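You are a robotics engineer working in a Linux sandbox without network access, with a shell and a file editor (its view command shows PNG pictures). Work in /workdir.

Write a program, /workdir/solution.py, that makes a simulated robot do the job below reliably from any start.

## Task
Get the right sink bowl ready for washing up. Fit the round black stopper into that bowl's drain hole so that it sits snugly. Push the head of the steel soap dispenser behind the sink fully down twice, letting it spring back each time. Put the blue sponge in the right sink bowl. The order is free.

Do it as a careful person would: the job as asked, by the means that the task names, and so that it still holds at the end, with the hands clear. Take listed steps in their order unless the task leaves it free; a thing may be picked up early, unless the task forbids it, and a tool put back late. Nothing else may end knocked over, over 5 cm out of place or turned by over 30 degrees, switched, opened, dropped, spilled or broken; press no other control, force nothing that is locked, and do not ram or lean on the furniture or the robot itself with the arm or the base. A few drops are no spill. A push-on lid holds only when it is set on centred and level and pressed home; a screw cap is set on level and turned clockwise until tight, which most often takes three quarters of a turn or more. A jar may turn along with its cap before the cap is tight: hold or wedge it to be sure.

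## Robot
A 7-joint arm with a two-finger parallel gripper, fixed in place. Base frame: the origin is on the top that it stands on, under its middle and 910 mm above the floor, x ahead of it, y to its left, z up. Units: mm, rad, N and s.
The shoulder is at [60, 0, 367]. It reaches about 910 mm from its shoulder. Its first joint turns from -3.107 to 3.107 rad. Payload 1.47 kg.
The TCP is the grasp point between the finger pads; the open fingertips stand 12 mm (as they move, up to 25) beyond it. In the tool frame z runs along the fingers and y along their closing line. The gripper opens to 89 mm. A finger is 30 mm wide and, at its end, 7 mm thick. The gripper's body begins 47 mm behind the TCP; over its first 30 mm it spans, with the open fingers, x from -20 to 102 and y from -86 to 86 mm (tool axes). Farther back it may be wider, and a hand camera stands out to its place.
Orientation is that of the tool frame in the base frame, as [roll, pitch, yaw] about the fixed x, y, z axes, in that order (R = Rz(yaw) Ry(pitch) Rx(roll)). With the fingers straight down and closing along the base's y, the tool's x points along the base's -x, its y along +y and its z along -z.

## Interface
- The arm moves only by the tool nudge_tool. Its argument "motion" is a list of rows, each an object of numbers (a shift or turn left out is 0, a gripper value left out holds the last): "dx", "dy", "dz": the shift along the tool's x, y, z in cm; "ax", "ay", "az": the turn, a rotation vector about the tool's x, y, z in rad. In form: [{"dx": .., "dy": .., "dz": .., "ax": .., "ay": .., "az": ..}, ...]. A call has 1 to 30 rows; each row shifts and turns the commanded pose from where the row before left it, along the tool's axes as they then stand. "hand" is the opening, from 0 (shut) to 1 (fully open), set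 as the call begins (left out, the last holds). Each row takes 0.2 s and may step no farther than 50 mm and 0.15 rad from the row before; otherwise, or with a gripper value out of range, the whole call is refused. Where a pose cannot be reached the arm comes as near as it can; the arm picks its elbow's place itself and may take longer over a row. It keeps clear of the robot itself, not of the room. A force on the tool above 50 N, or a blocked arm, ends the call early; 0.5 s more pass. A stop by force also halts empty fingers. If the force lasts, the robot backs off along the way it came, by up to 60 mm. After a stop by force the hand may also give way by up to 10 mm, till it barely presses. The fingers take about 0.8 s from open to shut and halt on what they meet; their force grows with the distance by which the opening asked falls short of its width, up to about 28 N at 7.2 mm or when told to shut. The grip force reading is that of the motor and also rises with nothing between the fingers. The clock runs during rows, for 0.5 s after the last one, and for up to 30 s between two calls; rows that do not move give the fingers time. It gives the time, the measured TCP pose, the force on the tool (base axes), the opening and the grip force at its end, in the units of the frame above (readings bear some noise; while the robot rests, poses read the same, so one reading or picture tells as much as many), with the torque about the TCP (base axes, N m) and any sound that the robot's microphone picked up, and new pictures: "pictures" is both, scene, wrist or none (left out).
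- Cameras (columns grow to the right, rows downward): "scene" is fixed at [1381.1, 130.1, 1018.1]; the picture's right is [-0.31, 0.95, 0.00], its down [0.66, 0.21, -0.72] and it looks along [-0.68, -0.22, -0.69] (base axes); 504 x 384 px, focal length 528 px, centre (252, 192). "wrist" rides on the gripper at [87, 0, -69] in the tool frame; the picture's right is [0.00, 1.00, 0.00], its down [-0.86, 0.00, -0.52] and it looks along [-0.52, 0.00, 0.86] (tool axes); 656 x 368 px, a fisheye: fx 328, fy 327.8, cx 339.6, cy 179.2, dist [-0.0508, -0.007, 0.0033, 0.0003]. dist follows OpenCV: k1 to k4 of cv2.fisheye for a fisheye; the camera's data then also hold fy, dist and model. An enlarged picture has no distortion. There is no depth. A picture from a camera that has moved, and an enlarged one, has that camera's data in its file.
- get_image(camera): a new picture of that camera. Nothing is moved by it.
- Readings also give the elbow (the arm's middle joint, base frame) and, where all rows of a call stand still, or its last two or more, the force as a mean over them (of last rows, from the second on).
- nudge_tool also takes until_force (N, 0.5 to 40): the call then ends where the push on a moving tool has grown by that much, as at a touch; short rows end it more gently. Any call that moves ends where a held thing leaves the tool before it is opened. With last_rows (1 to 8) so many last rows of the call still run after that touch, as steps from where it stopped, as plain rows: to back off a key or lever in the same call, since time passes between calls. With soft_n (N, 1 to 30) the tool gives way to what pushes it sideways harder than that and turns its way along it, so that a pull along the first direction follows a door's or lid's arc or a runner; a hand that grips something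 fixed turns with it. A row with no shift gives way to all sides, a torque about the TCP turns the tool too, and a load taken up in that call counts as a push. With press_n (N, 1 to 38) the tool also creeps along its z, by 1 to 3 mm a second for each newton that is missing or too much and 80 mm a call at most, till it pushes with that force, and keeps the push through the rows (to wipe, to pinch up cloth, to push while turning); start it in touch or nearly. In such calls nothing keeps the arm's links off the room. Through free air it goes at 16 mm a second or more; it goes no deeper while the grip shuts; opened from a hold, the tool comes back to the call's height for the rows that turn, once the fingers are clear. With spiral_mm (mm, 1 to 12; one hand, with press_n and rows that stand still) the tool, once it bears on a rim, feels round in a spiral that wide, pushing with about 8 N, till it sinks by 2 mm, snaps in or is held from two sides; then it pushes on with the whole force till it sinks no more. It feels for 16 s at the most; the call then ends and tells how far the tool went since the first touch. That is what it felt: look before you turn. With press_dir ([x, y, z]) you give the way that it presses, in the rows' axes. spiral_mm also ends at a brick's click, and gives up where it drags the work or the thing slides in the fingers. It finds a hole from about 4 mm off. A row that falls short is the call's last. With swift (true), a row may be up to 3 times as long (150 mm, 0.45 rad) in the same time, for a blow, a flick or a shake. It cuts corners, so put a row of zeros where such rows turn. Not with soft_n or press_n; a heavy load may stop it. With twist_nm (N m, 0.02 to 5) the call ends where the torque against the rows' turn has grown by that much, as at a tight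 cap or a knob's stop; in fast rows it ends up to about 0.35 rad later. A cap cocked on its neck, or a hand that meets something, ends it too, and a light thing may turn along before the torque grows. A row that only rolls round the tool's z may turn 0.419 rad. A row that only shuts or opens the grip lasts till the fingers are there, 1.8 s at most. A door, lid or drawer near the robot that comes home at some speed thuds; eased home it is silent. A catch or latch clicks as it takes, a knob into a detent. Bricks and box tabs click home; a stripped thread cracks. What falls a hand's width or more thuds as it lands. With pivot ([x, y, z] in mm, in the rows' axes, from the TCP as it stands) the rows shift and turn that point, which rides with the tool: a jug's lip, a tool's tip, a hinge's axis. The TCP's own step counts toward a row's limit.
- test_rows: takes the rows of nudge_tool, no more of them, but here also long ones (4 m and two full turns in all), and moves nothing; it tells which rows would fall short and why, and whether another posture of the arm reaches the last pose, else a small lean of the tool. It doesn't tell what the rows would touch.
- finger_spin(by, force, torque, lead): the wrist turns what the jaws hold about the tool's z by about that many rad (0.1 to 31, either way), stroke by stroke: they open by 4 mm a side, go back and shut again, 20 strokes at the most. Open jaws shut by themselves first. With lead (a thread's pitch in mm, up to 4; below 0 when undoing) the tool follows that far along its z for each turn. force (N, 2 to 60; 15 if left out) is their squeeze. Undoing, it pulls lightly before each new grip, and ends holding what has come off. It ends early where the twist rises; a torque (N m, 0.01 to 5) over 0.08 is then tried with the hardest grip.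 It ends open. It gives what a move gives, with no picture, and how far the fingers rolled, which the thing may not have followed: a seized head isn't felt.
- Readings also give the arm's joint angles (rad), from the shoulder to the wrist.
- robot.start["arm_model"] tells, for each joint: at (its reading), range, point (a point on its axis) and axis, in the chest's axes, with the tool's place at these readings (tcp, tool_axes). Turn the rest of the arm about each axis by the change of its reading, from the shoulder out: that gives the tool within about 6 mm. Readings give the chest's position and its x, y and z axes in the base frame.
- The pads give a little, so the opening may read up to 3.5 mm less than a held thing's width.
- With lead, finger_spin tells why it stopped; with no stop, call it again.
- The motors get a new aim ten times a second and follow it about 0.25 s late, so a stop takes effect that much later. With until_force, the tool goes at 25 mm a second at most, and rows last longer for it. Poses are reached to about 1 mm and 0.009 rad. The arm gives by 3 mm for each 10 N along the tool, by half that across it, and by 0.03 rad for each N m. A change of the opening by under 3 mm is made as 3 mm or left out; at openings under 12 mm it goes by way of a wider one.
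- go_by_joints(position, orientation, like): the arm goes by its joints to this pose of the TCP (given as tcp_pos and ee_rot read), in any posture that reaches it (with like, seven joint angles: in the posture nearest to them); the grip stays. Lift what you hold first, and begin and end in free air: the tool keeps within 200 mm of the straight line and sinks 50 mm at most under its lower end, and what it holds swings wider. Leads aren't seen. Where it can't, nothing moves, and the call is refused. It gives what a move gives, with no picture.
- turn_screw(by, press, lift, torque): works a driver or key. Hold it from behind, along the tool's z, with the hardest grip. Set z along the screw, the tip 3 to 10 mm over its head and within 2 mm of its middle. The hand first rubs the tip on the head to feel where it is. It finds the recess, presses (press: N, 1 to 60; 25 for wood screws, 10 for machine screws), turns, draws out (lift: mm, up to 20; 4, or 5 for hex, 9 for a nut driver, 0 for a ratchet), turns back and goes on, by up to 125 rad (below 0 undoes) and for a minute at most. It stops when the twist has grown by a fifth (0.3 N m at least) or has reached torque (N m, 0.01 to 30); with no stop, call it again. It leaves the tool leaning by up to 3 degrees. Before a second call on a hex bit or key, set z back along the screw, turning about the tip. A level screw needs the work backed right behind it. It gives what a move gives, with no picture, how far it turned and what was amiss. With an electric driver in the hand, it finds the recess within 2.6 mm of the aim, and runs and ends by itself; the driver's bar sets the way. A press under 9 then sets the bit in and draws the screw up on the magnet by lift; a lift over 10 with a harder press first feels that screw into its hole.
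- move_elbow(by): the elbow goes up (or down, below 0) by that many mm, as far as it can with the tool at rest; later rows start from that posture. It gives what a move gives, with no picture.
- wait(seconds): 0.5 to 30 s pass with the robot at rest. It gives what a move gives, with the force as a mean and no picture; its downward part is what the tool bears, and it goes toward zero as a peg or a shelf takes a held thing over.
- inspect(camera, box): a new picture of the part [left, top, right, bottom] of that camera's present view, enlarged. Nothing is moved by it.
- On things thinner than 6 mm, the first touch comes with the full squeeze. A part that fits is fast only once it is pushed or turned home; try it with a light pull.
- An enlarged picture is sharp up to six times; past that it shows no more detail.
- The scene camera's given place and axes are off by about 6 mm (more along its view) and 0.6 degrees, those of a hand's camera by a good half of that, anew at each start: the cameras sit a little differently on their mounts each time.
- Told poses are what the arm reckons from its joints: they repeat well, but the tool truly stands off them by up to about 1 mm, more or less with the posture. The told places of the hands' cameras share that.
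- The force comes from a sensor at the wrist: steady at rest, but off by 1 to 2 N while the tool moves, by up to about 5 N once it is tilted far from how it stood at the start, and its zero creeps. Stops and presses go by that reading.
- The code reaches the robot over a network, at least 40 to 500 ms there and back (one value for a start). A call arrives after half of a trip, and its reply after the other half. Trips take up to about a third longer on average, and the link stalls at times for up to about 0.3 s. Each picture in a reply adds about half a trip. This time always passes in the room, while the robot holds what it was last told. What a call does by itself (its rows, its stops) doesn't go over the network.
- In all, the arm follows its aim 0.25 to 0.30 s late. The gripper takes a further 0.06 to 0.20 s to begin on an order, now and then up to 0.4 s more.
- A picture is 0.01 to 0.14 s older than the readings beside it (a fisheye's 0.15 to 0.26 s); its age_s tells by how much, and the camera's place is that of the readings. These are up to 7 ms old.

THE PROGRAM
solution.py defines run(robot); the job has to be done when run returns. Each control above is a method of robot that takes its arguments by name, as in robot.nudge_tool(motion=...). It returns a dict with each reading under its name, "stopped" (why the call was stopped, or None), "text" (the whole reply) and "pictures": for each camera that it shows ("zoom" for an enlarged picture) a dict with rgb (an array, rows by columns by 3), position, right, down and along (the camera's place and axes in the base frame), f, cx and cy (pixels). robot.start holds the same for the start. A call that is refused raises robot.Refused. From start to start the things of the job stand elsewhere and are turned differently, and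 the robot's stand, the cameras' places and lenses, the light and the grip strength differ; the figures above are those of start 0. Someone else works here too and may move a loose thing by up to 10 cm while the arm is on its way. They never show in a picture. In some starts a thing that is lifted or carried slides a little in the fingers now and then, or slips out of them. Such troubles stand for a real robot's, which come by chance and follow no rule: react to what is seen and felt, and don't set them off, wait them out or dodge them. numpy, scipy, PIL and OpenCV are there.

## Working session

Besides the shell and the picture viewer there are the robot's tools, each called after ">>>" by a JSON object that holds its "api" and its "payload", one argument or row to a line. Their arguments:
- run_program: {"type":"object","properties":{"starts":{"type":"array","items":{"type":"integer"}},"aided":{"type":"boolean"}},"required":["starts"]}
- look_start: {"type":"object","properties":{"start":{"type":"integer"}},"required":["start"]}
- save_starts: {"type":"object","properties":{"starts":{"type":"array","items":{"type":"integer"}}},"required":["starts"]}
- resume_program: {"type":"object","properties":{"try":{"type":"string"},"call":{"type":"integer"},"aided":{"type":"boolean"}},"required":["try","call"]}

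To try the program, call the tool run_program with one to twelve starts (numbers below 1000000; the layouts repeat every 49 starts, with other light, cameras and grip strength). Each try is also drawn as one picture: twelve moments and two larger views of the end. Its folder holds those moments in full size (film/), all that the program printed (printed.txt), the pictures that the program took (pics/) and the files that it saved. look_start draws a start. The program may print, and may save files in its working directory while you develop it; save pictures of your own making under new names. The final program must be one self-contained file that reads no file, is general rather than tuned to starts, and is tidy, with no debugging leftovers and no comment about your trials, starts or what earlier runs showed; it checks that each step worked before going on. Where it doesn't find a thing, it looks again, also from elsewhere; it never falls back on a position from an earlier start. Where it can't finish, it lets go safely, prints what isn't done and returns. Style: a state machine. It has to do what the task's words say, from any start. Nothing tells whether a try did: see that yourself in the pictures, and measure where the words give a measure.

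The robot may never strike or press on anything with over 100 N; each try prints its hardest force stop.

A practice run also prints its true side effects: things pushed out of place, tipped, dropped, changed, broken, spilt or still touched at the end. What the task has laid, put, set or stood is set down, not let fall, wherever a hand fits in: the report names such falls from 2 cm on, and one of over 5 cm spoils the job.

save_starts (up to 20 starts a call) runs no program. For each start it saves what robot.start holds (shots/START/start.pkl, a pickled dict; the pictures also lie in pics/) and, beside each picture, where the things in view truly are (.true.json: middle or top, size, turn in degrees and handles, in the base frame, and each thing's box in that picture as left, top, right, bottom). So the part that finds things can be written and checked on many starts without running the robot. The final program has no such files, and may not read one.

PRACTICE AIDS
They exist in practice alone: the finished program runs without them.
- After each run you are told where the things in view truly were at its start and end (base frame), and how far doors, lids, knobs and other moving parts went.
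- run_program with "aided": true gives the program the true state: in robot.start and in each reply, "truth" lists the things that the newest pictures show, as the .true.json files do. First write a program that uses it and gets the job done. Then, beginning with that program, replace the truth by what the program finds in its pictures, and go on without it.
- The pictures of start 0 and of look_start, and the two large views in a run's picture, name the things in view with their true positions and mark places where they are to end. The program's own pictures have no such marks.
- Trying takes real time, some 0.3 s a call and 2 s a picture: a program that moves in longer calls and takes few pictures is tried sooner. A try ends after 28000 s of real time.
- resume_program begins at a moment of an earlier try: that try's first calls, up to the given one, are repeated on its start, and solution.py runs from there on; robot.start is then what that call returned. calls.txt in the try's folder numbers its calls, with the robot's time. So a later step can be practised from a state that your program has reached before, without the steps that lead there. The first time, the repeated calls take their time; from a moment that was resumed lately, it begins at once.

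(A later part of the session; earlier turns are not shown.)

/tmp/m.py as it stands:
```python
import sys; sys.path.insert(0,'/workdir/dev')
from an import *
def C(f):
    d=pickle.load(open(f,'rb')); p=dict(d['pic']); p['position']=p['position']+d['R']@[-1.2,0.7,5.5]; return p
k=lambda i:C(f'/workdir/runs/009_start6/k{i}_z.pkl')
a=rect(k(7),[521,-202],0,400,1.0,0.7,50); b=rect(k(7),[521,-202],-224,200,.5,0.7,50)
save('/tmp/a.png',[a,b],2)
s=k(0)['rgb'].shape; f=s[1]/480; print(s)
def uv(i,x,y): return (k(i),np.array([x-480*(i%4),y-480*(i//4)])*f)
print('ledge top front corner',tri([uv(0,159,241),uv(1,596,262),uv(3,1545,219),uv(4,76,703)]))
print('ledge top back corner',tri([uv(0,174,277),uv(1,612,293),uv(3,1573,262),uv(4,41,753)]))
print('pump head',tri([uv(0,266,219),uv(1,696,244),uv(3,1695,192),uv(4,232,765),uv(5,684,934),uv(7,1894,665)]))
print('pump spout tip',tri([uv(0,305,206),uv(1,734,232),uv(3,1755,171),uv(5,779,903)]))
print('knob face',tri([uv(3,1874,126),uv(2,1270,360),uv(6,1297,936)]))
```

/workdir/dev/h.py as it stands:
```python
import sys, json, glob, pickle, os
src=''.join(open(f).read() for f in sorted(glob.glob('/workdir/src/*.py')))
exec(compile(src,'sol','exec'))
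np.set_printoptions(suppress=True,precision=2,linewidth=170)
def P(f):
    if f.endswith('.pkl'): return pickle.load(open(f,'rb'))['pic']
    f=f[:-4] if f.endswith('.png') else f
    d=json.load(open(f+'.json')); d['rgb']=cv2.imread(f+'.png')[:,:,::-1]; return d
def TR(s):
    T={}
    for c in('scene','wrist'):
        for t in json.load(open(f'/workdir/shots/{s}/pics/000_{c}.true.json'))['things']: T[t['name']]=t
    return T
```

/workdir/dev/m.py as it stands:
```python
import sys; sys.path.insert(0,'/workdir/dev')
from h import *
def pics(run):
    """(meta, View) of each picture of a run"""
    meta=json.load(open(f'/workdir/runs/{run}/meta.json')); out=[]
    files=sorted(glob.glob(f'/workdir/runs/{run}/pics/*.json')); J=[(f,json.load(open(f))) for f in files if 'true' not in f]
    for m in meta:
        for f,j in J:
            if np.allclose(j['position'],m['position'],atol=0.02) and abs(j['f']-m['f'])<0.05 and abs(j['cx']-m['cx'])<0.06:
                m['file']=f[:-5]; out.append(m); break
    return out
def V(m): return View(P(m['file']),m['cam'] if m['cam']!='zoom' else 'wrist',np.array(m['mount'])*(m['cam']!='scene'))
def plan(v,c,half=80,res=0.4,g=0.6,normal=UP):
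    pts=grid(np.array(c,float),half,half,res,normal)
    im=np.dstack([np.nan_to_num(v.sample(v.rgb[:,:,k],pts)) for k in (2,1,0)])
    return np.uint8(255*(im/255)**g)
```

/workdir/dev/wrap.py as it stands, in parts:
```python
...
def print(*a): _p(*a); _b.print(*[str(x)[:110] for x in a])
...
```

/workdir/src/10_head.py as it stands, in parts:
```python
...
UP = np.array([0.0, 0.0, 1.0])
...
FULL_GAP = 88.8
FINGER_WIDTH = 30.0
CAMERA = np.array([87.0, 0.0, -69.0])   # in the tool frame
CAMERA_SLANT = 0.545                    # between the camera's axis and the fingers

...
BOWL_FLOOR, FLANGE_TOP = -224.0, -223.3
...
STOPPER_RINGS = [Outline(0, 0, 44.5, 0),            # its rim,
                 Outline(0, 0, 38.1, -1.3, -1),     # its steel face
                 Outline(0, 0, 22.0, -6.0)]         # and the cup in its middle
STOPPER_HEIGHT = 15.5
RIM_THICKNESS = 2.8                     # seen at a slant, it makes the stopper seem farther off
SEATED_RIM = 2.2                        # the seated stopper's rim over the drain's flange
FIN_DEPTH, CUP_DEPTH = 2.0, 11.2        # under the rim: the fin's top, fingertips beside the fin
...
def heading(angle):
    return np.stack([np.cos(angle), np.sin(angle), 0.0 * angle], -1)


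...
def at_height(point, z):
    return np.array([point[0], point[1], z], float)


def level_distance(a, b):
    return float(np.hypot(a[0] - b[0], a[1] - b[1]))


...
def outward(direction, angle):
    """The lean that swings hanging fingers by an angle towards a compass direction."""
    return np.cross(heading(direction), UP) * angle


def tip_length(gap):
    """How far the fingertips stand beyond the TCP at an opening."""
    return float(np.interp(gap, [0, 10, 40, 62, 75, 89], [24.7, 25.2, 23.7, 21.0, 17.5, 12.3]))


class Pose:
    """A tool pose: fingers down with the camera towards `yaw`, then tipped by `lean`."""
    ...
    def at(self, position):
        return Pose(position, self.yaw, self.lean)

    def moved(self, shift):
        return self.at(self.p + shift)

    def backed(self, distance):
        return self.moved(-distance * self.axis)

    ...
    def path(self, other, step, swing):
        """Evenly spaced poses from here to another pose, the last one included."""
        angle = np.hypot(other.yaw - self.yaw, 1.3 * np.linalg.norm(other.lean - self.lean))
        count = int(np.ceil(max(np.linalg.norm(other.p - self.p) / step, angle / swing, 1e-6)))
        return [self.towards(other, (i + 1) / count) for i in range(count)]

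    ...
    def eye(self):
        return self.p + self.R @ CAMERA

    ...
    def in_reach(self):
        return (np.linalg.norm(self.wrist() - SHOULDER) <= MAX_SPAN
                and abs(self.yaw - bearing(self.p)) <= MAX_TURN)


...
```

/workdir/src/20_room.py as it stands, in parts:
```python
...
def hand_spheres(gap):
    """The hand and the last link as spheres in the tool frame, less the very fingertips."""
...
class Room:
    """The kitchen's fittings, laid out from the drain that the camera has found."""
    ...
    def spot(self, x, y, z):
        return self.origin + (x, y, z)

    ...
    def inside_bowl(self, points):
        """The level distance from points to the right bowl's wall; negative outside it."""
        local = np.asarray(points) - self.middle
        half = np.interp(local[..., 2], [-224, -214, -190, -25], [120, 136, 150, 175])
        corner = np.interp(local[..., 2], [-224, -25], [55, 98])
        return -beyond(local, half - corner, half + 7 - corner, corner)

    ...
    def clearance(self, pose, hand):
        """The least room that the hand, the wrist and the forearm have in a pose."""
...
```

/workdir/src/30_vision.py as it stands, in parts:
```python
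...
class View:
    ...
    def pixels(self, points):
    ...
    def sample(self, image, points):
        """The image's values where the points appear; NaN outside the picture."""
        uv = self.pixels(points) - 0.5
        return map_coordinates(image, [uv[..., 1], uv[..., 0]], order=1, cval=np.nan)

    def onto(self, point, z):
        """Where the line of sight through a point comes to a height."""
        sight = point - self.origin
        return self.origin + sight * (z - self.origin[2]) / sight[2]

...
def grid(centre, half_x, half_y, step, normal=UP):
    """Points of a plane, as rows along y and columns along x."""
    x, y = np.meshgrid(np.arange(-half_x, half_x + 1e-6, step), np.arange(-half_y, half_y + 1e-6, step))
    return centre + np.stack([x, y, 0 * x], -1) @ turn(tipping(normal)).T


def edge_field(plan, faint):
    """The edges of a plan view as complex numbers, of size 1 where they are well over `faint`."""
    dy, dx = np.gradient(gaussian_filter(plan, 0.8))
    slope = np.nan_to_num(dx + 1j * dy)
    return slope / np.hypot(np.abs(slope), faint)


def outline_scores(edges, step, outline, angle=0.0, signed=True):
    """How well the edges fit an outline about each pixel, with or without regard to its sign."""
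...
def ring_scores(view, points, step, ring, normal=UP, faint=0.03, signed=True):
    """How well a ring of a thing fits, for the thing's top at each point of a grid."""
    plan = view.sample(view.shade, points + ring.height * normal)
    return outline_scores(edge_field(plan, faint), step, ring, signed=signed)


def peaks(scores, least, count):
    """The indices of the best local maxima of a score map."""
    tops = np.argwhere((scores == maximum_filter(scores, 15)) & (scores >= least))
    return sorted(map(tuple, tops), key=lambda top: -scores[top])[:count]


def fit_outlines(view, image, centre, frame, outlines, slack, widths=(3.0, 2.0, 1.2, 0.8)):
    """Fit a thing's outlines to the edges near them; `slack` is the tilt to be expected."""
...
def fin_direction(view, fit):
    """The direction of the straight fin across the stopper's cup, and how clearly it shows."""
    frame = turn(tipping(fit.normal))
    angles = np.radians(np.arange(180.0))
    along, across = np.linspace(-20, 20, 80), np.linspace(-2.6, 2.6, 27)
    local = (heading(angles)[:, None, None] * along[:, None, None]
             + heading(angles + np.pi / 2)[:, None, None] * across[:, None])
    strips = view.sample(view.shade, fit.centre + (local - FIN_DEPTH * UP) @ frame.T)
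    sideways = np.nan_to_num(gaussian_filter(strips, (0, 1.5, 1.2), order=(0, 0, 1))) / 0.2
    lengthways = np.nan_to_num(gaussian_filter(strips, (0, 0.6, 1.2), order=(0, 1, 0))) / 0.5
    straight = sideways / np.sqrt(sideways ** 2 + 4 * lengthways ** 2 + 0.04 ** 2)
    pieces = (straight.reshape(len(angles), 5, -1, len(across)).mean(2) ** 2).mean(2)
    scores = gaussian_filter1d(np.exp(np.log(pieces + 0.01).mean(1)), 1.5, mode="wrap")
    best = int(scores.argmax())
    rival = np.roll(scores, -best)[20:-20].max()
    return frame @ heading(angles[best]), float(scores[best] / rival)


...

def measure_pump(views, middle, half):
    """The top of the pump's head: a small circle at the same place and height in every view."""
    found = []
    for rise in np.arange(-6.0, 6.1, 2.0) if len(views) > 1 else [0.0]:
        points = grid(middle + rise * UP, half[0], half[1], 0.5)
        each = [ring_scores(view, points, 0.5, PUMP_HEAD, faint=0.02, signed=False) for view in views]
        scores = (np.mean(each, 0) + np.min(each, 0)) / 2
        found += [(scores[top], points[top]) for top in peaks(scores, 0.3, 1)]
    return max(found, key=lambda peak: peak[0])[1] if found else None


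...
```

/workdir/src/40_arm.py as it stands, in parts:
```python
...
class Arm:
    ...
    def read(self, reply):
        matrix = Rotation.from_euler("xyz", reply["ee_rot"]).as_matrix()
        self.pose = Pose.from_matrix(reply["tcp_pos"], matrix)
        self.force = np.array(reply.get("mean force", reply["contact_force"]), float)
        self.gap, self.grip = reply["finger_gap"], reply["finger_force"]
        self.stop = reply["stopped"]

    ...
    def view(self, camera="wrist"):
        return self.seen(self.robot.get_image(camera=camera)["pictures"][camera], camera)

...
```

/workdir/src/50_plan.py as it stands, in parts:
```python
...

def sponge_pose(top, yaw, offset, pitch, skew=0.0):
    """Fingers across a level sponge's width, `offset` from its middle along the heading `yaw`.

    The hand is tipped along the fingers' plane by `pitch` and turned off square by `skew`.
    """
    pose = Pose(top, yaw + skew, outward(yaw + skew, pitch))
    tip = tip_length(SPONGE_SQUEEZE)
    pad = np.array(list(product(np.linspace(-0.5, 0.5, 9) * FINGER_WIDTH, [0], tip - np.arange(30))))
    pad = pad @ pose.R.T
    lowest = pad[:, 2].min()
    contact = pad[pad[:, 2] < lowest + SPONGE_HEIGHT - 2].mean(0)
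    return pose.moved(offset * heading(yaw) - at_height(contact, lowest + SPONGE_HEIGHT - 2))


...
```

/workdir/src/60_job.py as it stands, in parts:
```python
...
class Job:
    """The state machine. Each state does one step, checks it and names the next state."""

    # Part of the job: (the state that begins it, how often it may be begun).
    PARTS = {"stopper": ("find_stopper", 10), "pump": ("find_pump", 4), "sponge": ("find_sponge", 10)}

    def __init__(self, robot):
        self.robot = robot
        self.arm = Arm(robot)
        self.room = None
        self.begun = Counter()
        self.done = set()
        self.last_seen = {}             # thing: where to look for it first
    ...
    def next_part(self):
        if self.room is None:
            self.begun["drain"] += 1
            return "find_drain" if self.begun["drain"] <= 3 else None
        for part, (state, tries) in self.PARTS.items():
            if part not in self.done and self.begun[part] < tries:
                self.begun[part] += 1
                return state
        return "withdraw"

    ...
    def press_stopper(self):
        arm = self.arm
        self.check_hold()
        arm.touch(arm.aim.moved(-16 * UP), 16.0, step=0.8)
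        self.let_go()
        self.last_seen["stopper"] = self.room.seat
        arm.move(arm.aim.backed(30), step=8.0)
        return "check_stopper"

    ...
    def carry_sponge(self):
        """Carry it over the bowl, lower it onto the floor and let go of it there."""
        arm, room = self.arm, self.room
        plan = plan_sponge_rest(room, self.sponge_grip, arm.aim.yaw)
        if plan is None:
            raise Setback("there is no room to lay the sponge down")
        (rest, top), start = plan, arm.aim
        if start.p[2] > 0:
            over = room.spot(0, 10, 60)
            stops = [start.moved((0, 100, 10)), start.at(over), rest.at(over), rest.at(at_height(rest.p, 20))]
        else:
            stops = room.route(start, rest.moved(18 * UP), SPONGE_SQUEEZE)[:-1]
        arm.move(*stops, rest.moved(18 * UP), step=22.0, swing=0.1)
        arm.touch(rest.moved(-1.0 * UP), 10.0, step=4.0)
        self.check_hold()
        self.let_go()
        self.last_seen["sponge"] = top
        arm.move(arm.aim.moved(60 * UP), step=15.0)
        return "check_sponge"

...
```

>>> {"api": "run_program", "payload": {
  "starts": [66,63,67,64],
  "aided": true
}}

```text
start 66: the program ran to its end; ended at 273 s after 166 calls; force stops 0; side effects: none; picture: runs/017_start66/film.png
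truly, at the start (base frame, mm): sink stopper middle [660.0, 60.0, 9.0], turned -73.0 degrees; disposer mouth top [571.0, -202.0, -238.0], turned -180.0 degrees; soap pump middle [585.0, -420.0, 81.0], slid to -0.0 (shut 0.0, open 14.0); scrub sponge middle [681.0, -392.0, 10.0]; right sink bowl top [577.0, -175.0, -224.0], turned -180.0 degrees; tap spout middle [773.0, -332.0, 315.0], turned to 0.0 degrees (shut -50.0, open 50.0); round trivet middle [277.0, -188.0, 3.0], turned -180.0 degrees
truly, at the end (base frame, mm): sink stopper middle [660.0, 60.0, 9.0], turned -73.0 degrees; disposer mouth top [571.0, -202.0, -238.0], turned -180.0 degrees; soap pump middle [585.0, -420.0, 81.0], slid to -0.0 (shut 0.0, open 14.0); scrub sponge middle [535.0, -114.0, -214.0]; right sink bowl top [577.0, -175.0, -224.0], turned -180.0 degrees; round trivet middle [277.0, -188.0, 3.0], turned -180.0 degrees; tap spout middle [773.0, -332.0, 315.0], turned to 0.0 degrees (shut -50.0, open 50.0); soap dish middle [443.0, -412.0, 10.0], turned -180.0 degrees; soap pump collar middle [569.0, -426.0, 49.0], turned to 0.0 degrees (shut 0.0, open 70.0); dirty mug middle [115.0, -200.0, 48.0], turned 35.0 degrees; disposer button middle [225.0, -380.0, 13.0], slid to -0.0 (shut 0.0, open 6.0)
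truly, parts that move: soap pump slides from 0 (shut) to 14 (open) mm: -0 at the start, -0 to -0 on the way, -0 at the end; tap spout turns from -50 (shut) to 50 (open) degrees: 0 at the start, 0 to 0 on the way, 0 at the end; soap pump collar turns from 0 (shut) to 70 (open) degrees: 0 at the start, 0 to 0 on the way, 0 at the end; tap heat knob turns from 0 (shut) to 60 (open) degrees: 0 at the start, 0 to 0 on the way, 0 at the end; disposer button slides from 0 (shut) to 6 (open) mm: -0 at the start, -0 to -0 on the way, -0 at the end; disposer plate turns from 0 (shut) to 360 (open) degrees: 0 at the start, 0 to 0 on the way, 0 at the end; right sink cupboard door turns from 0 (shut) to 100 (open) degrees: 0 at the start, 0 to 0 on the way, 0 at the end; tap lever turns from 0 (shut) to 30 (open) degrees: 0 at the start, 0 to 0 on the way, 0 at the end
carry_sponge: dropped
carry_sponge: dropped
carry_sponge: dropped
carry_sponge: dropped
carry_sponge: dropped
carry_sponge: dropped
Not done: the stopper is not seated in the drain

start 63: the program ran to its end; ended at 248 s after 163 calls; force stops 0; side effects: none; picture: runs/017_start63/film.png
truly, at the start (base frame, mm): sink stopper middle [388.0, 72.0, 9.0], turned -126.0 degrees; disposer mouth top [521.0, -202.0, -238.0], turned 180.0 degrees; soap pump middle [535.0, -421.0, 81.0], slid to -0.0 (shut 0.0, open 14.0); scrub sponge middle [631.0, -392.0, 10.0]; right sink bowl top [527.0, -176.0, -224.0], turned 180.0 degrees; tap spout middle [723.0, -332.0, 315.0], turned to 0.0 degrees (shut -50.0, open 50.0)
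truly, at the end (base frame, mm): sink stopper middle [388.0, 72.0, 9.0], turned -126.0 degrees; disposer mouth top [521.0, -202.0, -238.0], turned 180.0 degrees; soap pump middle [535.0, -421.0, 81.0], slid to -0.0 (shut 0.0, open 14.0); scrub sponge middle [558.0, -114.0, -214.0]; right sink bowl top [527.0, -176.0, -224.0], turned 180.0 degrees; round trivet middle [226.0, -188.0, 3.0], turned 180.0 degrees; tap spout middle [723.0, -332.0, 315.0], turned to 0.0 degrees (shut -50.0, open 50.0); soap dish middle [392.0, -412.0, 10.0], turned 180.0 degrees; soap pump collar middle [519.0, -426.0, 49.0], turned to 0.0 degrees (shut 0.0, open 70.0); dirty mug middle [65.0, -200.0, 48.0], turned 35.0 degrees; disposer button middle [175.0, -380.0, 13.0], slid to -0.0 (shut 0.0, open 6.0)
truly, parts that move: soap pump slides from 0 (shut) to 14 (open) mm: -0 at the start, -0 to -0 on the way, -0 at the end; tap spout turns from -50 (shut) to 50 (open) degrees: 0 at the start, 0 to 0 on the way, 0 at the end; tap lever turns from 0 (shut) to 30 (open) degrees: 0 at the start, 0 to 0 on the way, 0 at the end; soap pump collar turns from 0 (shut) to 70 (open) degrees: 0 at the start, 0 to 0 on the way, 0 at the end; tap heat knob turns from 0 (shut) to 60 (open) degrees: 0 at the start, 0 to 0 on the way, 0 at the end; disposer button slides from 0 (shut) to 6 (open) mm: -0 at the start, -0 to -0 on the way, -0 at the end; disposer plate turns from 0 (shut) to 360 (open) degrees: 0 at the start, 0 to 0 on the way, 0 at the end; right sink cupboard door turns from 0 (shut) to 100 (open) degrees: 0 at the start, 0 to 0 on the way, 0 at the end
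carry_sponge: dropped
carry_sponge: dropped
carry_sponge: dropped
carry_sponge: dropped
carry_sponge: dropped
carry_sponge: dropped
Not done: the stopper is not seated in the drain

start 67: the program ran to its end; ended at 292 s after 163 calls; force stops 0; side effects: none; picture: runs/017_start67/film.png
truly, at the start (base frame, mm): sink stopper middle [485.0, 63.0, 9.0], turned -162.0 degrees; disposer mouth top [621.0, -202.0, -238.0], turned 180.0 degrees; soap pump middle [635.0, -421.0, 81.0], slid to -0.0 (shut 0.0, open 14.0); scrub sponge middle [731.0, -392.0, 10.0]; right sink bowl top [627.0, -176.0, -224.0], turned 180.0 degrees; round trivet middle [326.0, -188.0, 3.0], turned 180.0 degrees
truly, at the end (base frame, mm): sink stopper middle [485.0, 63.0, 9.0], turned -162.0 degrees; disposer mouth top [621.0, -202.0, -238.0], turned 180.0 degrees; soap pump middle [635.0, -421.0, 81.0], slid to -0.0 (shut 0.0, open 14.0); scrub sponge middle [577.0, -118.0, -214.0]; right sink bowl top [627.0, -176.0, -224.0], turned 180.0 degrees; round trivet middle [326.0, -188.0, 3.0], turned 180.0 degrees; tap spout middle [823.0, -332.0, 315.0], turned to 0.0 degrees (shut -50.0, open 50.0); soap dish middle [492.0, -412.0, 10.0], turned 180.0 degrees; soap pump collar middle [619.0, -426.0, 49.0], turned to 0.0 degrees (shut 0.0, open 70.0); dirty mug middle [165.0, -200.0, 48.0], turned 35.0 degrees; disposer button middle [275.0, -380.0, 13.0], slid to -0.0 (shut 0.0, open 6.0)
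truly, parts that move: soap pump slides from 0 (shut) to 14 (open) mm: -0 at the start, -0 to -0 on the way, -0 at the end; tap spout turns from -50 (shut) to 50 (open) degrees: 0 at the start, 0 to 0 on the way, 0 at the end; tap lever turns from 0 (shut) to 30 (open) degrees: 0 at the start, 0 to 0 on the way, 0 at the end; soap pump collar turns from 0 (shut) to 70 (open) degrees: 0 at the start, 0 to 0 on the way, 0 at the end; tap heat knob turns from 0 (shut) to 60 (open) degrees: 0 at the start, 0 to 0 on the way, 0 at the end; disposer button slides from 0 (shut) to 6 (open) mm: -0 at the start, -0 to -0 on the way, -0 at the end; disposer plate turns from 0 (shut) to 360 (open) degrees: 0 at the start, 0 to 0 on the way, 0 at the end
carry_sponge: dropped
carry_sponge: dropped
carry_sponge: dropped
carry_sponge: dropped
carry_sponge: dropped
carry_sponge: dropped
Not done: the stopper is not seated in the drain

start 64: the program ran to its end; ended at 294 s after 163 calls; force stops 0; side effects: none; picture: runs/017_start64/film.png
truly, at the start (base frame, mm): sink stopper middle [764.0, 77.0, 9.0], turned -158.0 degrees; disposer mouth top [621.0, -202.0, -238.0], turned 180.0 degrees; soap pump middle [635.0, -421.0, 81.0], slid to -0.0 (shut 0.0, open 14.0); scrub sponge middle [731.0, -392.0, 10.0]; right sink bowl top [627.0, -176.0, -224.0], turned 180.0 degrees; round trivet middle [326.0, -188.0, 3.0], turned 180.0 degrees; tap spout middle [823.0, -332.0, 315.0], turned to 0.0 degrees (shut -50.0, open 50.0); dirty mug middle [165.0, -200.0, 48.0], turned 35.0 degrees
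truly, at the end (base frame, mm): sink stopper middle [764.0, 77.0, 9.0], turned -158.0 degrees; disposer mouth top [621.0, -202.0, -238.0], turned 180.0 degrees; soap pump middle [635.0, -421.0, 81.0], slid to -0.0 (shut 0.0, open 14.0); scrub sponge middle [581.0, -115.0, -214.0]; right sink bowl top [627.0, -176.0, -224.0], turned 180.0 degrees; round trivet middle [326.0, -188.0, 3.0], turned 180.0 degrees; tap spout middle [823.0, -332.0, 315.0], turned to 0.0 degrees (shut -50.0, open 50.0); soap dish middle [492.0, -412.0, 10.0], turned 180.0 degrees; soap pump collar middle [619.0, -426.0, 49.0], turned to 0.0 degrees (shut 0.0, open 70.0); dirty mug middle [165.0, -200.0, 48.0], turned 35.0 degrees; disposer button middle [275.0, -380.0, 13.0], slid to -0.0 (shut 0.0, open 6.0)
truly, parts that move: soap pump slides from 0 (shut) to 14 (open) mm: -0 at the start, -0 to -0 on the way, -0 at the end; tap spout turns from -50 (shut) to 50 (open) degrees: 0 at the start, 0 to 0 on the way, 0 at the end; soap pump collar turns from 0 (shut) to 70 (open) degrees: 0 at the start, 0 to 0 on the way, 0 at the end; tap lever turns from 0 (shut) to 30 (open) degrees: 0 at the start, 0 to 0 on the way, 0 at the end; tap heat knob turns from 0 (shut) to 60 (open) degrees: 0 at the start, 0 to 0 on the way, 0 at the end; disposer button slides from 0 (shut) to 6 (open) mm: -0 at the start, -0 to -0 on the way, -0 at the end; disposer plate turns from 0 (shut) to 360 (open) degrees: 0 at the start, 0 to 0 on the way, 0 at the end; right sink cupboard door turns from 0 (shut) to 100 (open) degrees: 0 at the start, 0 to 0 on the way, 0 at the end
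carry_sponge: dropped
carry_sponge: dropped
carry_sponge: dropped
carry_sponge: dropped
carry_sponge: dropped
carry_sponge: dropped
Not done: the stopper is not seated in the drain
```

```bash
cd /workdir; grep -h -E "DROP|LEANT" runs/017*/log.txt | sed 's/, None, None//; s/\([0-9]\.[0-9]\)[0-9]*/\1/; s/ //g' | cut -c1-120
```

```text
DROPat72.4->[[566.0,-194.0,-214.0],[[589,-252,-212],[628,-201,-212],[543,-137,-212],[504,-188,-212]]]
DROPat11.8->[[498.0,-171.0,-214.0],[[480,-231,-217],[542,-215,-207],[517,-112,-212],[454,-128,-212]]]
DROPat27.9->[[508.0,-106.0,-214.0],[[534,-162,-212],[546,-57,-212],[482,-50,-212],[470,-155,-212]]]
DROPat0.6->[[510.0,-131.0,-214.0],[[531,-190,-212],[552,-85,-212],[488,-73,-206],[468,-177,-212]]]
DROPat38.0->[[510.0,-182.0,-214.0],[[532,-240,-213],[550,-135,-217],[487,-124,-216],[469,-229,-222]]]
DROPat71.4->[[539.0,-75.0,-213.0],[[508,-129,-212],[572,-128,-212],[571,-22,-218],[507,-22,-219]]]
DROPat64.8->[[642.0,-188.0,-214.0],[[679,-238,-222],[703,-178,-212],[604,-139,-216],[581,-199,-212]]]
DROPat77.7->[[603.0,-121.0,-214.0],[[630,-176,-212],[640,-71,-212],[575,-65,-212],[566,-171,-212]]]
DROPat39.1->[[619.0,-130.0,-214.0],[[592,-186,-212],[656,-180,-206],[646,-74,-212],[582,-80,-212]]]
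DROPat60.3->[[611.0,-108.0,-214.0],[[634,-166,-212],[652,-61,-212],[588,-50,-212],[570,-155,-212]]]
DROPat49.8->[[607.0,-168.0,-214.0],[[630,-226,-213],[648,-121,-212],[585,-110,-212],[567,-215,-222]]]
DROPat13.6->[[609.0,-154.0,-214.0],[[584,-210,-212],[647,-202,-207],[634,-97,-212],[570,-105,-206]]]
DROPat74.3->[[615.0,-100.0,-214.0],[[626,-161,-212],[674,-119,-212],[605,-39,-212],[556,-81,-212]]]
DROPat40.7->[[562.0,-170.0,-214.0],[[579,-229,-213],[608,-127,-212],[546,-110,-212],[517,-212,-217]]]
DROPat89.6->[[589.0,-70.0,-212.0],[[618,-125,-212],[624,-18,-217],[560,-15,-216],[554,-121,-212]]]
DROPat58.6->[[591.0,-84.0,-214.0],[[569,-142,-212],[632,-131,-212],[613,-26,-220],[550,-38,-211]]]
DROPat46.3->[[579.0,-172.0,-215.0],[[604,-229,-208],[619,-124,-216],[555,-115,-216],[540,-221,-208]]]
DROPat88.7->[[570.0,-75.0,-213.0],[[600,-130,-206],[605,-24,-213],[541,-21,-218],[536,-127,-212]]]
DROPat19.4->[[631.0,-142.0,-214.0],[[637,-204,-212],[688,-165,-212],[624,-81,-212],[573,-120,-212]]]
DROPat39.1->[[621.0,-182.0,-214.0],[[588,-234,-213],[652,-235,-212],[654,-129,-216],[589,-128,-216]]]
DROPat59.9->[[607.0,-71.0,-212.0],[[579,-126,-206],[643,-121,-206],[635,-15,-216],[571,-20,-212]]]
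DROPat8.6->[[599.0,-158.0,-214.0],[[615,-218,-212],[646,-117,-212],[584,-98,-212],[553,-199,-212]]]
DROPat23.4->[[625.0,-174.0,-215.0],[[649,-231,-211],[665,-126,-214],[602,-116,-219],[586,-222,-211]]]
DROPat37.1->[[606.0,-177.0,-214.0],[[621,-237,-212],[653,-136,-212],[592,-116,-212],[559,-217,-217]]]
```

```bash
cd /workdir; python3 - <<'E'
import sys; sys.path.insert(0,'/workdir/dev')
from m import *
rows=[]
for s in (63,64,66,67):
    ims=[]
    for m in pics(f'017_start{s}'):
        if m['cam']=='zoom' and m['state']=='find_sponge':
            ims.append(plan(V(m),np.array(m['truth']['scrub sponge'][0])+[0,0,10],75,0.9,0.8))
    rows.append(np.hstack(ims[:7]))
cv2.imwrite('/tmp/a.png',np.vstack(rows))
E
```

```text
(no output)
```

View /tmp/a.png

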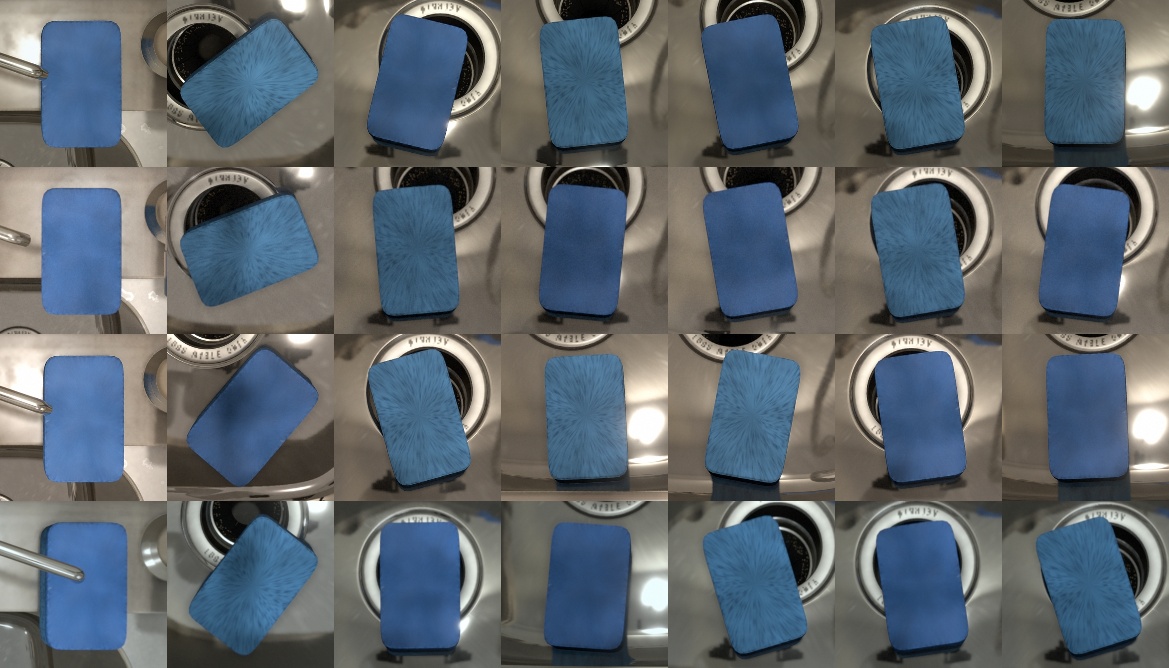

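```bash
cd /workdir; cat > dev/t5.py <<'E'
import sys; sys.path.insert(0,'/workdir/dev')
from h import *
hand=hand_spheres(88.8)
def maxpitch(room,c,yaw,sign,h):
    best=None
    for th in np.arange(0.4,1.3,0.05):
        pose=Pose(c,yaw,outward(yaw,sign*th))
        # lower pad corner at height h
        tip=15; corner=pose.R@np.array([-sign*12,0,tip]); pose=pose.at(at_height(c,BOWL_FLOOR+h)-corner)
        cl=room.clearance(pose,hand[hand[:,2]<-20])
        if pose.in_reach() and cl>=8: best=th
    return best or 0
for Dx in (521,571,621,671):
    room=Room([Dx,-202,-223.3]); room.pump=np.array([Dx-2,-426,94.])
    for sign,h,keep in ((1,6,44),(-1,44,10),(-1,6,44),(1,44,10)):
        out=[]
        for d in np.arange(-6,6)*np.pi/6:   # direction in which the fingers point
            r=max(r for r in range(0,200,2) if room.inside_bowl(at_height(room.middle,-221)+r*heading(d))>keep)
            c=room.middle+r*heading(d)
            out.append(maxpitch(room,c,d if sign>0 else d+np.pi,sign,h))
        print(Dx,'cam up  ' if sign>0 else 'cam down','grip' if h<10 else 'rel ',np.array(out))
print(np.arange(-6,6)*30)
E
python3 dev/t5.py
```

```text
521 cam up   grip [0.   0.9  0.9  0.9  0.7  0.95 0.5  0.65 0.8  0.9  0.9  0.  ]
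521 cam down rel  [0.95 0.95 0.95 0.95 0.   0.   0.   0.95 0.95 0.95 0.95 0.95]
521 cam down grip [0.6 0.6 0.6 0.6 0.  0.  0.  0.6 0.6 0.6 0.6 0.6]
521 cam up   rel  [0.   1.1  1.15 1.15 1.05 1.25 1.05 1.   1.05 1.15 1.1  0.  ]
571 cam up   grip [0.   0.75 0.9  0.9  0.6  0.5  0.5  0.6  0.8  0.85 0.75 0.  ]
571 cam down rel  [0.8  0.95 0.95 0.95 0.   0.   0.   0.95 0.95 0.95 0.95 0.85]
571 cam down grip [0.6 0.6 0.6 0.6 0.  0.  0.  0.6 0.6 0.6 0.6 0.6]
571 cam up   rel  [0.   0.95 1.15 1.15 1.   1.2  1.05 0.95 1.05 1.05 0.95 0.  ]
621 cam up   grip [0.   0.55 0.65 0.9  0.55 0.45 0.45 0.6  0.75 0.6  0.55 0.  ]
621 cam down rel  [0.65 0.75 0.9  0.95 0.   0.   0.   0.95 0.95 0.8  0.75 0.7 ]
621 cam down grip [0.45 0.55 0.6  0.6  0.55 0.   0.   0.6  0.6  0.6  0.55 0.5 ]
621 cam up   rel  [0.   0.75 0.9  1.1  0.95 1.15 1.05 0.95 1.   0.8  0.75 0.  ]
671 cam up   grip [0 0 0 0 0 0 0 0 0 0 0 0]
671 cam down rel  [0.5  0.55 0.55 0.   0.   0.   0.   0.   0.   0.5  0.55 0.55]
671 cam down grip [0 0 0 0 0 0 0 0 0 0 0 0]
671 cam up   rel  [0 0 0 0 0 0 0 0 0 0 0 0]
[-180 -150 -120  -90  -60  -30    0   30   60   90  120  150]
```

```bash
cd /workdir; grep -h -A3 "^DROP at \[-27.6" runs/016_start66/log.txt | cut -c1-100; grep -h -A2 "^DROP at \[-86.8" runs/016_start63/log.txt | cut -c1-100;  grep -h -A2 "^DROP" runs/016_start64/log.txt | cut -c1-100; python3 - <<'E'
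import sys; sys.path.insert(0,'/workdir/dev')
from m import *
ims=[];U=[]
for s in (66,63,64):
    for m in pics(f'016_start{s}'):
        t=m['truth'].get('sink stopper')
        if t and t[2]>170 and m['cam']!='scene':
            m['c']=at_height(t[0],-223.3); m['run']=s; v=V(m); uv=v.pixels(m['c']+45*heading(np.arange(8.)))
            if (uv>0).all() and (uv<v.size).all(): m['k']=level_distance(v.origin,m['c'])/(v.origin[2]+223); U.append(m)
pickle.dump(U,open('/tmp/U.pkl','wb'))
Z=[m for m in U if m['cam']=='zoom']; print([(m['run'],m['n'],round(m['k'],2)) for m in Z])
Z=sorted(Z,key=lambda m:m['k']); Z=[Z[0],Z[len(Z)//2],Z[-2],Z[-1]]
cv2.imwrite('/tmp/a.png',np.hstack([plan(V(m),m['c'],60,0.3,0.55) for m in Z])); print([(V(m).origin-m['c']) for m in Z])
E
```

```text
DROP at [-27.6 154.5  49. ] -> [[545.0, -159.0, -216.0], 91.0, 180, None]
carry_stopper: dropped
== recover t=84 #64
       #66 [544.5, -112.2, 49.3] F [0.0, 0.4, -0.2] gap 8.1 0.0 hand=0.10 
DROP at [-86.8 166.3  49. ] -> [[520.0, -271.0, -214.0], -162.0, 177, None]
carry_stopper: dropped
== recover t=161 #118
DROP at [ 75.  196.9  49. ] -> [[688.0, -163.0, -216.0], 129.0, 180, None]
carry_stopper: dropped
== recover t=69 #40
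[(66, 76, np.float64(0.52)), (66, 79, np.float64(0.52)), (66, 82, np.float64(0.28)), (66, 85, np.float64(0.28)), (66, 96, np.float64(0.34)), (66, 104, np.float64(0.64)), (66, 107, np.float64(0.64)), (66, 112, np.float64(0.52)), (66, 115, np.float64(0.52)), (66, 118, np.float64(0.28)), (66, 121, np.float64(0.28)), (66, 132, np.float64(0.34)), (66, 142, np.float64(0.64)), (66, 143, np.float64(0.64)), (66, 148, np.float64(0.52)), (66, 151, np.float64(0.52)), (66, 154, np.float64(0.28)), (66, 157, np.float64(0.28)), (66, 168, np.float64(0.34)), (66, 176, np.float64(0.64)), (66, 179, np.float64(0.64)), (63, 133, np.float64(0.7)), (63, 158, np.float64(0.91)), (63, 161, np.float64(0.91)), (63, 166, np.float64(0.7)), (63, 169, np.float64(0.7)), (63, 195, np.float64(0.91)), (63, 197, np.float64(0.91))]
[array([ 34.73, 136.31, 501.85]), array([ -5.46, 337.12, 650.86]), array([ 912.75,  319.57, 1066.73]), array([ 912.75,  319.57, 1066.73])]
```

View /tmp/a.png

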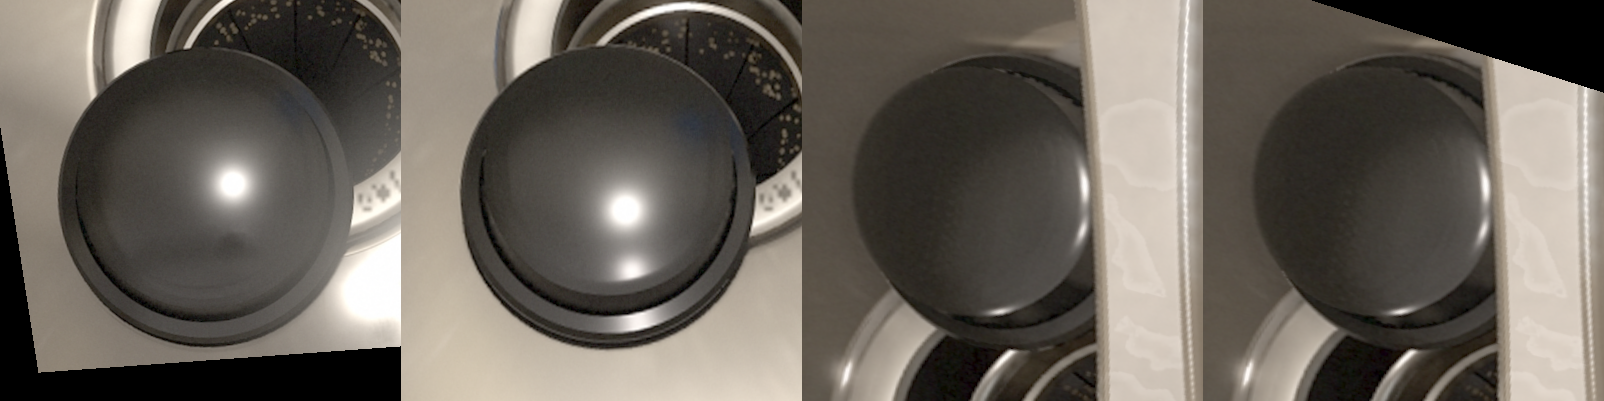

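```bash
cd /workdir; python3 - <<'E'
p='src/10_head.py'; s=open(p).read()
s=s.replace('''STOPPER_HEIGHT = 15.5
''','''STOPPER_HEIGHT = 15.5
PLUG_WIDTH = 75.0                       # of the stopper's body, under its rim
''')
open(p,'w').write(s)

p='src/30_vision.py'; s=open(p).read()
s=s.replace('''def measure_pump(''','''def overturned_stopper(view, guess, reach):
    """The middle of a stopper that lies on its face within `reach` of a guess, or None.

    It shows as a plain dark disc.
    """
    rim, points = STOPPER_RINGS[0], grid(guess, 50 + reach, 50 + reach, 1.5)
    edges = edge_field(view.sample(view.shade, points), 0.06)
    busy = cv2.blur(np.float32(np.abs(edges)), (35, 35))
    for top in peaks(outline_scores(edges, 1.5, rim) - busy, 0.12, 1):
        fit = fit_outlines(view, view.shade, points[top], np.eye(3), [rim], 0.01)
        if fit.support > 0.45:
            return view.onto(fit.centre, guess[2])
    return None


def measure_pump(''')
open(p,'w').write(s)
E
cat > dev/t6.py <<'E'
import sys; sys.path.insert(0,'/workdir/dev')
from m import *
U=pickle.load(open('/tmp/U.pkl','rb'))
def sc(view,guess,reach):
    rim, points = STOPPER_RINGS[0], grid(guess, 50 + reach, 50 + reach, 1.5)
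    edges = edge_field(view.sample(view.shade, points), 0.06)
    busy = cv2.blur(np.float32(np.abs(edges)), (35, 35)); o=outline_scores(edges, 1.5, rim)
    top=peaks(o-busy,-1,1)[0]; fit = fit_outlines(view, view.shade, points[top], np.eye(3), [rim], 0.01)
    return points[top],o[top],busy[top],fit.support,view.onto(fit.centre,guess[2])
seen=set()
for m in U:
    key=(m['run'],m['cam'],round(m['k'],1))
    if key in seen: continue
    seen.add(key); v=V(m); p,o,b,s,c=sc(v,np.array([m['c'][0]+10,-175,-222.]),130)
    print(m['run'],m['n'],m['cam'],'k %.2f'%m['k'],'%.2f %.2f %.2f'%(o,b,s),(c-m['c'])[:2])
print('neg'); out=[]
for run in ('015_start60','015_start66','016_start67','017_start63'):
    for m in pics(run)[::3]:
        if m['cam']!='scene' and m['state'] in('find_drain','find_stopper','check_stopper','check_sponge','find_sponge'):
            p,o,b,s,c=sc(V(m),np.array([570,-175,-222.]),130); out.append((round(o-b,2),round(s,2),run[-2:],m['n']))
print([tuple(map(str,o)) for o in sorted(out)[-6:]])
E
python3 dev/t6.py
```

```text
66 64 wrist k 0.32 0.39 0.29 0.40 [ -50.93 -100.14]
66 69 wrist k 0.40 0.41 0.22 0.40 [ -47.12 -111.27]
66 75 wrist k 0.52 0.41 0.17 0.42 [ -28.73 -119.72]
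66 76 zoom k 0.52 0.32 0.15 0.29 [  96.24 -113.58]
66 82 zoom k 0.28 0.16 0.00 0.10 [  75.68 -192.61]
66 104 zoom k 0.64 0.13 0.02 0.22 [  -3.1  -132.92]
63 129 wrist k 0.70 0.81 0.55 0.51 [-2.29 70.28]
63 133 zoom k 0.70 0.80 0.60 0.88 [-1.22 69.03]
63 135 wrist k 0.50 0.78 0.44 0.58 [-0.8  69.78]
63 146 wrist k 0.11 0.13 0.00 0.00 [ 131.68 -121.38]
63 158 zoom k 0.91 0.20 0.00 0.11 [106.01  43.33]
64 45 wrist k 0.18 0.70 0.51 0.58 [-0.91 -1.19]
64 51 wrist k 0.55 0.39 0.18 0.35 [   0.58 -107.03]
64 63 wrist k 0.30 0.81 0.52 0.64 [-69.43 -37.65]
neg
[('0.41', '0.74', '66', '9'), ('0.43', '0.75', '67', '9'), ('0.45', '0.59', '66', '4'), ('0.45', '0.78', '63', '9'), ('0.48', '0.65', '60', '4'), ('0.52', '0.47', '63', '4')]sol:334: RuntimeWarning: divide by zero encountered in divide
sol:334: RuntimeWarning: invalid value encountered in divide
```

```bash
cd /workdir; python3 - <<'E'
p='src/30_vision.py'; s=open(p).read()
a=s.index('def overturned_stopper'); b=s.index('def measure_pump(')
s=s[:a]+'''def spot_overturned(view, room):
    """The middle of a stopper that lies on its face in the bowl, a plain dark disc; or None."""
    points = grid(at_height(room.middle, FLANGE_TOP + RIM_THICKNESS / 2), 180, 180, 1.5)
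    rim, *inner = (ring_scores(view, points, 1.5, ring) for ring in STOPPER_RINGS)
    valid = (room.inside_bowl(points) > 25) & (np.linalg.norm(points - room.drain, axis=2) > 14)
    for top in peaks(valid * (rim - np.maximum(np.mean(inner, 0), 0)), 0.55, 1):
        fit = fit_outlines(view, view.shade, points[top], np.eye(3), STOPPER_RINGS[:1], 0.01)
        if fit.support > 0.45:
            return view.onto(fit.centre, points[top][2])
    return None


'''+s[b:]
open(p,'w').write(s)
E
cat > dev/t6.py <<'E'
import sys; sys.path.insert(0,'/workdir/dev')
from m import *
U=pickle.load(open('/tmp/U.pkl','rb'))
DX={60:521,63:521,66:571,64:621,67:621}
def sc(view,room):
    points = grid(at_height(room.middle, FLANGE_TOP + RIM_THICKNESS / 2), 180, 180, 1.5)
    rim, *inner = (ring_scores(view, points, 1.5, ring) for ring in STOPPER_RINGS)
    valid = (room.inside_bowl(points) > 25) & (np.linalg.norm(points - room.drain, axis=2) > 14)
    o=valid * (rim - np.maximum(np.mean(inner, 0), 0))
    top=peaks(o,-1,1)[0]; fit = fit_outlines(view, view.shade, points[top], np.eye(3), STOPPER_RINGS[:1], 0.01)
    return o[top],fit.support,view.onto(fit.centre,-222)
seen=set()
for m in U:
    key=(m['run'],m['cam'],round(m['k'],1))
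    if key in seen: continue
    seen.add(key); v=V(m); o,s,c=sc(v,Room([DX[m['run']],-202,-223.3]))
    print(m['run'],m['n'],m['cam'],'k %.2f'%m['k'],'%.2f %.2f'%(o,s),(c-m['c'])[:2])
print('neg'); out=[]
for run in ('015_start60','015_start66','016_start67','017_start63'):
    for m in pics(run)[::2]:
        if m['cam']!='scene' and m['state'] in('find_stopper','check_stopper','check_sponge','find_sponge'):
            o,s,c=sc(V(m),Room([DX[int(run[-2:])],-202,-223.3])); out.append((round(o,2),round(s,2),run[-2:],m['n']))
print([' '.join(map(str,o)) for o in sorted(out)[-6:]])
E
python3 dev/t6.py 2>/dev/null
```

```text
66 64 wrist k 0.32 0.59 0.51 [ 2.41 -2.98]
66 69 wrist k 0.40 0.60 0.47 [ 2.47 -1.41]
66 75 wrist k 0.52 0.64 0.44 [0.05 1.18]
66 76 zoom k 0.52 0.73 0.90 [1.49 0.17]
66 82 zoom k 0.28 0.63 0.78 [ 2.06 -0.22]
66 104 zoom k 0.64 0.71 0.78 [ 42.63 -38.11]
63 129 wrist k 0.70 0.73 0.46 [-3.01 -3.48]
63 133 zoom k 0.70 0.64 0.65 [-1.79 -3.44]
63 135 wrist k 0.50 0.70 0.49 [-2.07 -0.89]
63 146 wrist k 0.11 0.65 0.44 [-0.06 -1.59]
63 158 zoom k 0.91 0.58 0.48 [ 1.39 -3.71]
64 45 wrist k 0.18 0.73 0.57 [-0.56 -0.96]
64 51 wrist k 0.55 0.74 0.39 [-2.73  0.08]
64 63 wrist k 0.30 0.74 0.48 [-1.76 -0.48]
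neg
['0.54 0.38 63 85', '0.56 0.4 67 62', '0.57 0.39 63 29', '0.57 0.48 67 90', '0.64 0.35 63 45', '0.65 0.5 67 87']
```

```bash
cd /workdir; python3 - <<'E'
p='src/30_vision.py'; s=open(p).read()
s=s.replace("def spot_overturned(view, room):","def spot_overturned(view, room, least):").replace("axis=2) > 14)","axis=2) > 20)").replace("        if fit.support > 0.45:\n            return view.onto(fit.centre, points","        if fit.support > least:\n            return view.onto(fit.centre, points")
open(p,'w').write(s)

p='src/50_plan.py'; s=open(p).read()
s=s.replace('''def sponge_pose(''','''def plug_pose(point, yaw, pitch):
    """The hand tipped by `pitch`, its pads' lower corners either side of a point."""
    pose = Pose(point, yaw, outward(yaw, pitch))
    return pose.moved(-pose.R @ (-np.sign(pitch) * PAD_CORNER, 0, tip_length(PLUG_WIDTH)))


def plan_stopper_turn(centre, room):
    """The poses in which to take an overturned stopper and to let it go, or None.

    Between the two the hand tips far enough to stand the stopper just past upright on its edge.
    Where it lacks the room for that, it only moves the stopper to a better place.
    """
    hand, yaws = hand_spheres(FULL_GAP), np.arange(-12, 12) * np.pi / 12

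    def roomiest(poses):
        scored = [(min(room.clearance(pose.backed(back), hand) for back in (0, 60)), pose)
                  for pose in poses if pose.in_reach()]
        clearance, pose = max(scored, key=lambda score: score[0], default=(0, None))
        return pose if clearance >= 8 else None

    plug = centre + 3.5 * UP
    for pitch in (-0.6, 0.85, -0.55, 0.8, 0.9):
        grip = roomiest(plug_pose(plug, yaw, pitch) for yaw in yaws)
        second = pitch - np.sign(pitch) * STAND_TURN
        spots = [(at_height(room.middle, BOWL_FLOOR + 45) + np.sign(second) * reach * heading(yaw), yaw)
                 for yaw, reach in product(yaws, (80, 95, 110))]
        release = grip and roomiest(plug_pose(spot, yaw, second) for spot, yaw in spots)
        if release:
            return grip, release
    for pitch in (0.05, 0.2, 0.35, -0.2):
        grip = roomiest(plug_pose(plug, yaw, pitch) for yaw in yaws)
        release = grip and roomiest(plug_pose(room.spot(-10, 85, plug[2]), yaw, pitch) for yaw in yaws)
        if release and level_distance(grip.p, release.p) > 20:
            return grip, release
    return None


def sponge_pose(''')
open(p,'w').write(s)
p='src/10_head.py'; s=open(p).read()
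s=s.replace('''FINGER_WIDTH = 30.0
''','''FINGER_WIDTH = 30.0
PAD_CORNER = 13.0                       # from the middle of a pad's end
''').replace('''RIM_THICKNESS =''','''STAND_TURN = 1.7                        # from lying on its face to where it tips onto its base
RIM_THICKNESS =''')
open(p,'w').write(s)
E
cat > dev/t7.py <<'E'
import sys,time; sys.path.insert(0,'/workdir/dev')
from h import *
def f(p): 
    th=np.linalg.norm(p.lean)*np.sign(p.lean@outward(p.yaw,1)); return '(%d,%d yaw %.1f th %.2f cl %d)'%(*(p.p-room.origin)[:2],p.yaw,th,room.clearance(p,hand_spheres(88.8)))
for Dx in (521,571,621,671):
    room=Room([Dx,-202,-223.3])
    for x,y in ((-26,43),(0,-69),(67,39),(-10,85),(-70,-40),(80,110),(80,-50)):
        t=time.time(); r=plan_stopper_turn(room.spot(x,y,-222),room); print(Dx,x,y,r and f(r[0])+f(r[1]),'%.1fs'%(time.time()-t))
E
python3 dev/t7.py
```

```text
521 -26 43 (-36,36 yaw -2.6 th 0.05 cl 20)(-20,78 yaw -2.6 th 0.05 cl 20) 0.2s
521 0 -69 (6,-58 yaw 1.0 th 0.05 cl 20)(-20,78 yaw -2.6 th 0.05 cl 20) 0.2s
521 67 39 (56,32 yaw -2.6 th 0.05 cl 20)(-20,78 yaw -2.6 th 0.05 cl 20) 0.2s
521 -10 85 None 0.3s
521 -70 -40 (-66,-38 yaw -2.6 th 0.80 cl 17)(-48,119 yaw -1.0 th -0.90 cl 20) 0.2s
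521 80 110 (77,106 yaw 1.0 th 0.85 cl 16)(-70,-45 yaw 0.8 th -0.85 cl 26) 0.1s
521 80 -50 (78,-46 yaw -1.0 th 0.80 cl 17)(-48,119 yaw -1.0 th -0.90 cl 20) 0.1s
571 -26 43 (-36,36 yaw -2.6 th 0.05 cl 20)(-20,78 yaw -2.6 th 0.05 cl 20) 0.1s
571 0 -69 (6,-58 yaw 1.0 th 0.05 cl 20)(-20,78 yaw -2.6 th 0.05 cl 20) 0.1s
571 67 39 (56,32 yaw -2.6 th 0.05 cl 20)(-20,78 yaw -2.6 th 0.05 cl 20) 0.1s
571 -10 85 None 0.2s
571 -70 -40 (-73,-45 yaw -2.1 th 0.35 cl 16)(-10,91 yaw 1.6 th 0.35 cl 20) 0.2s
571 80 110 (77,106 yaw 1.0 th 0.85 cl 16)(-87,-23 yaw 0.5 th -0.85 cl 26) 0.1s
571 80 -50 (78,-46 yaw -1.0 th 0.80 cl 16)(-86,-23 yaw 0.5 th -0.90 cl 20) 0.1s
621 -26 43 (-36,36 yaw -2.6 th 0.05 cl 20)(-20,78 yaw -2.6 th 0.05 cl 20) 0.1s
621 0 -69 (6,-58 yaw 1.0 th 0.05 cl 20)(-20,78 yaw -2.6 th 0.05 cl 20) 0.1s
621 67 39 (73,32 yaw -0.8 th 0.20 cl 21)(-18,80 yaw -2.6 th 0.20 cl 21) 0.1s
621 -10 85 None 0.2s
621 -70 -40 (-73,-45 yaw -2.1 th 0.35 cl 16)(-10,91 yaw 1.6 th 0.35 cl 20) 0.2s
621 80 110 (88,114 yaw -2.6 th -0.20 cl 10)(-7,93 yaw -1.8 th -0.20 cl 21) 0.1s
621 80 -50 None 0.0s
671 -26 43 (-36,36 yaw -2.6 th 0.05 cl 20)(-20,78 yaw -2.6 th 0.05 cl 20) 0.1s
671 0 -69 None 0.0s
671 67 39 None 0.0s
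671 -10 85 None 0.1s
671 -70 -40 (-73,-45 yaw -2.1 th 0.35 cl 16)(-8,90 yaw 1.3 th 0.35 cl 11) 0.1s
671 80 110 None 0.0s
671 80 -50 None 0.0s
```

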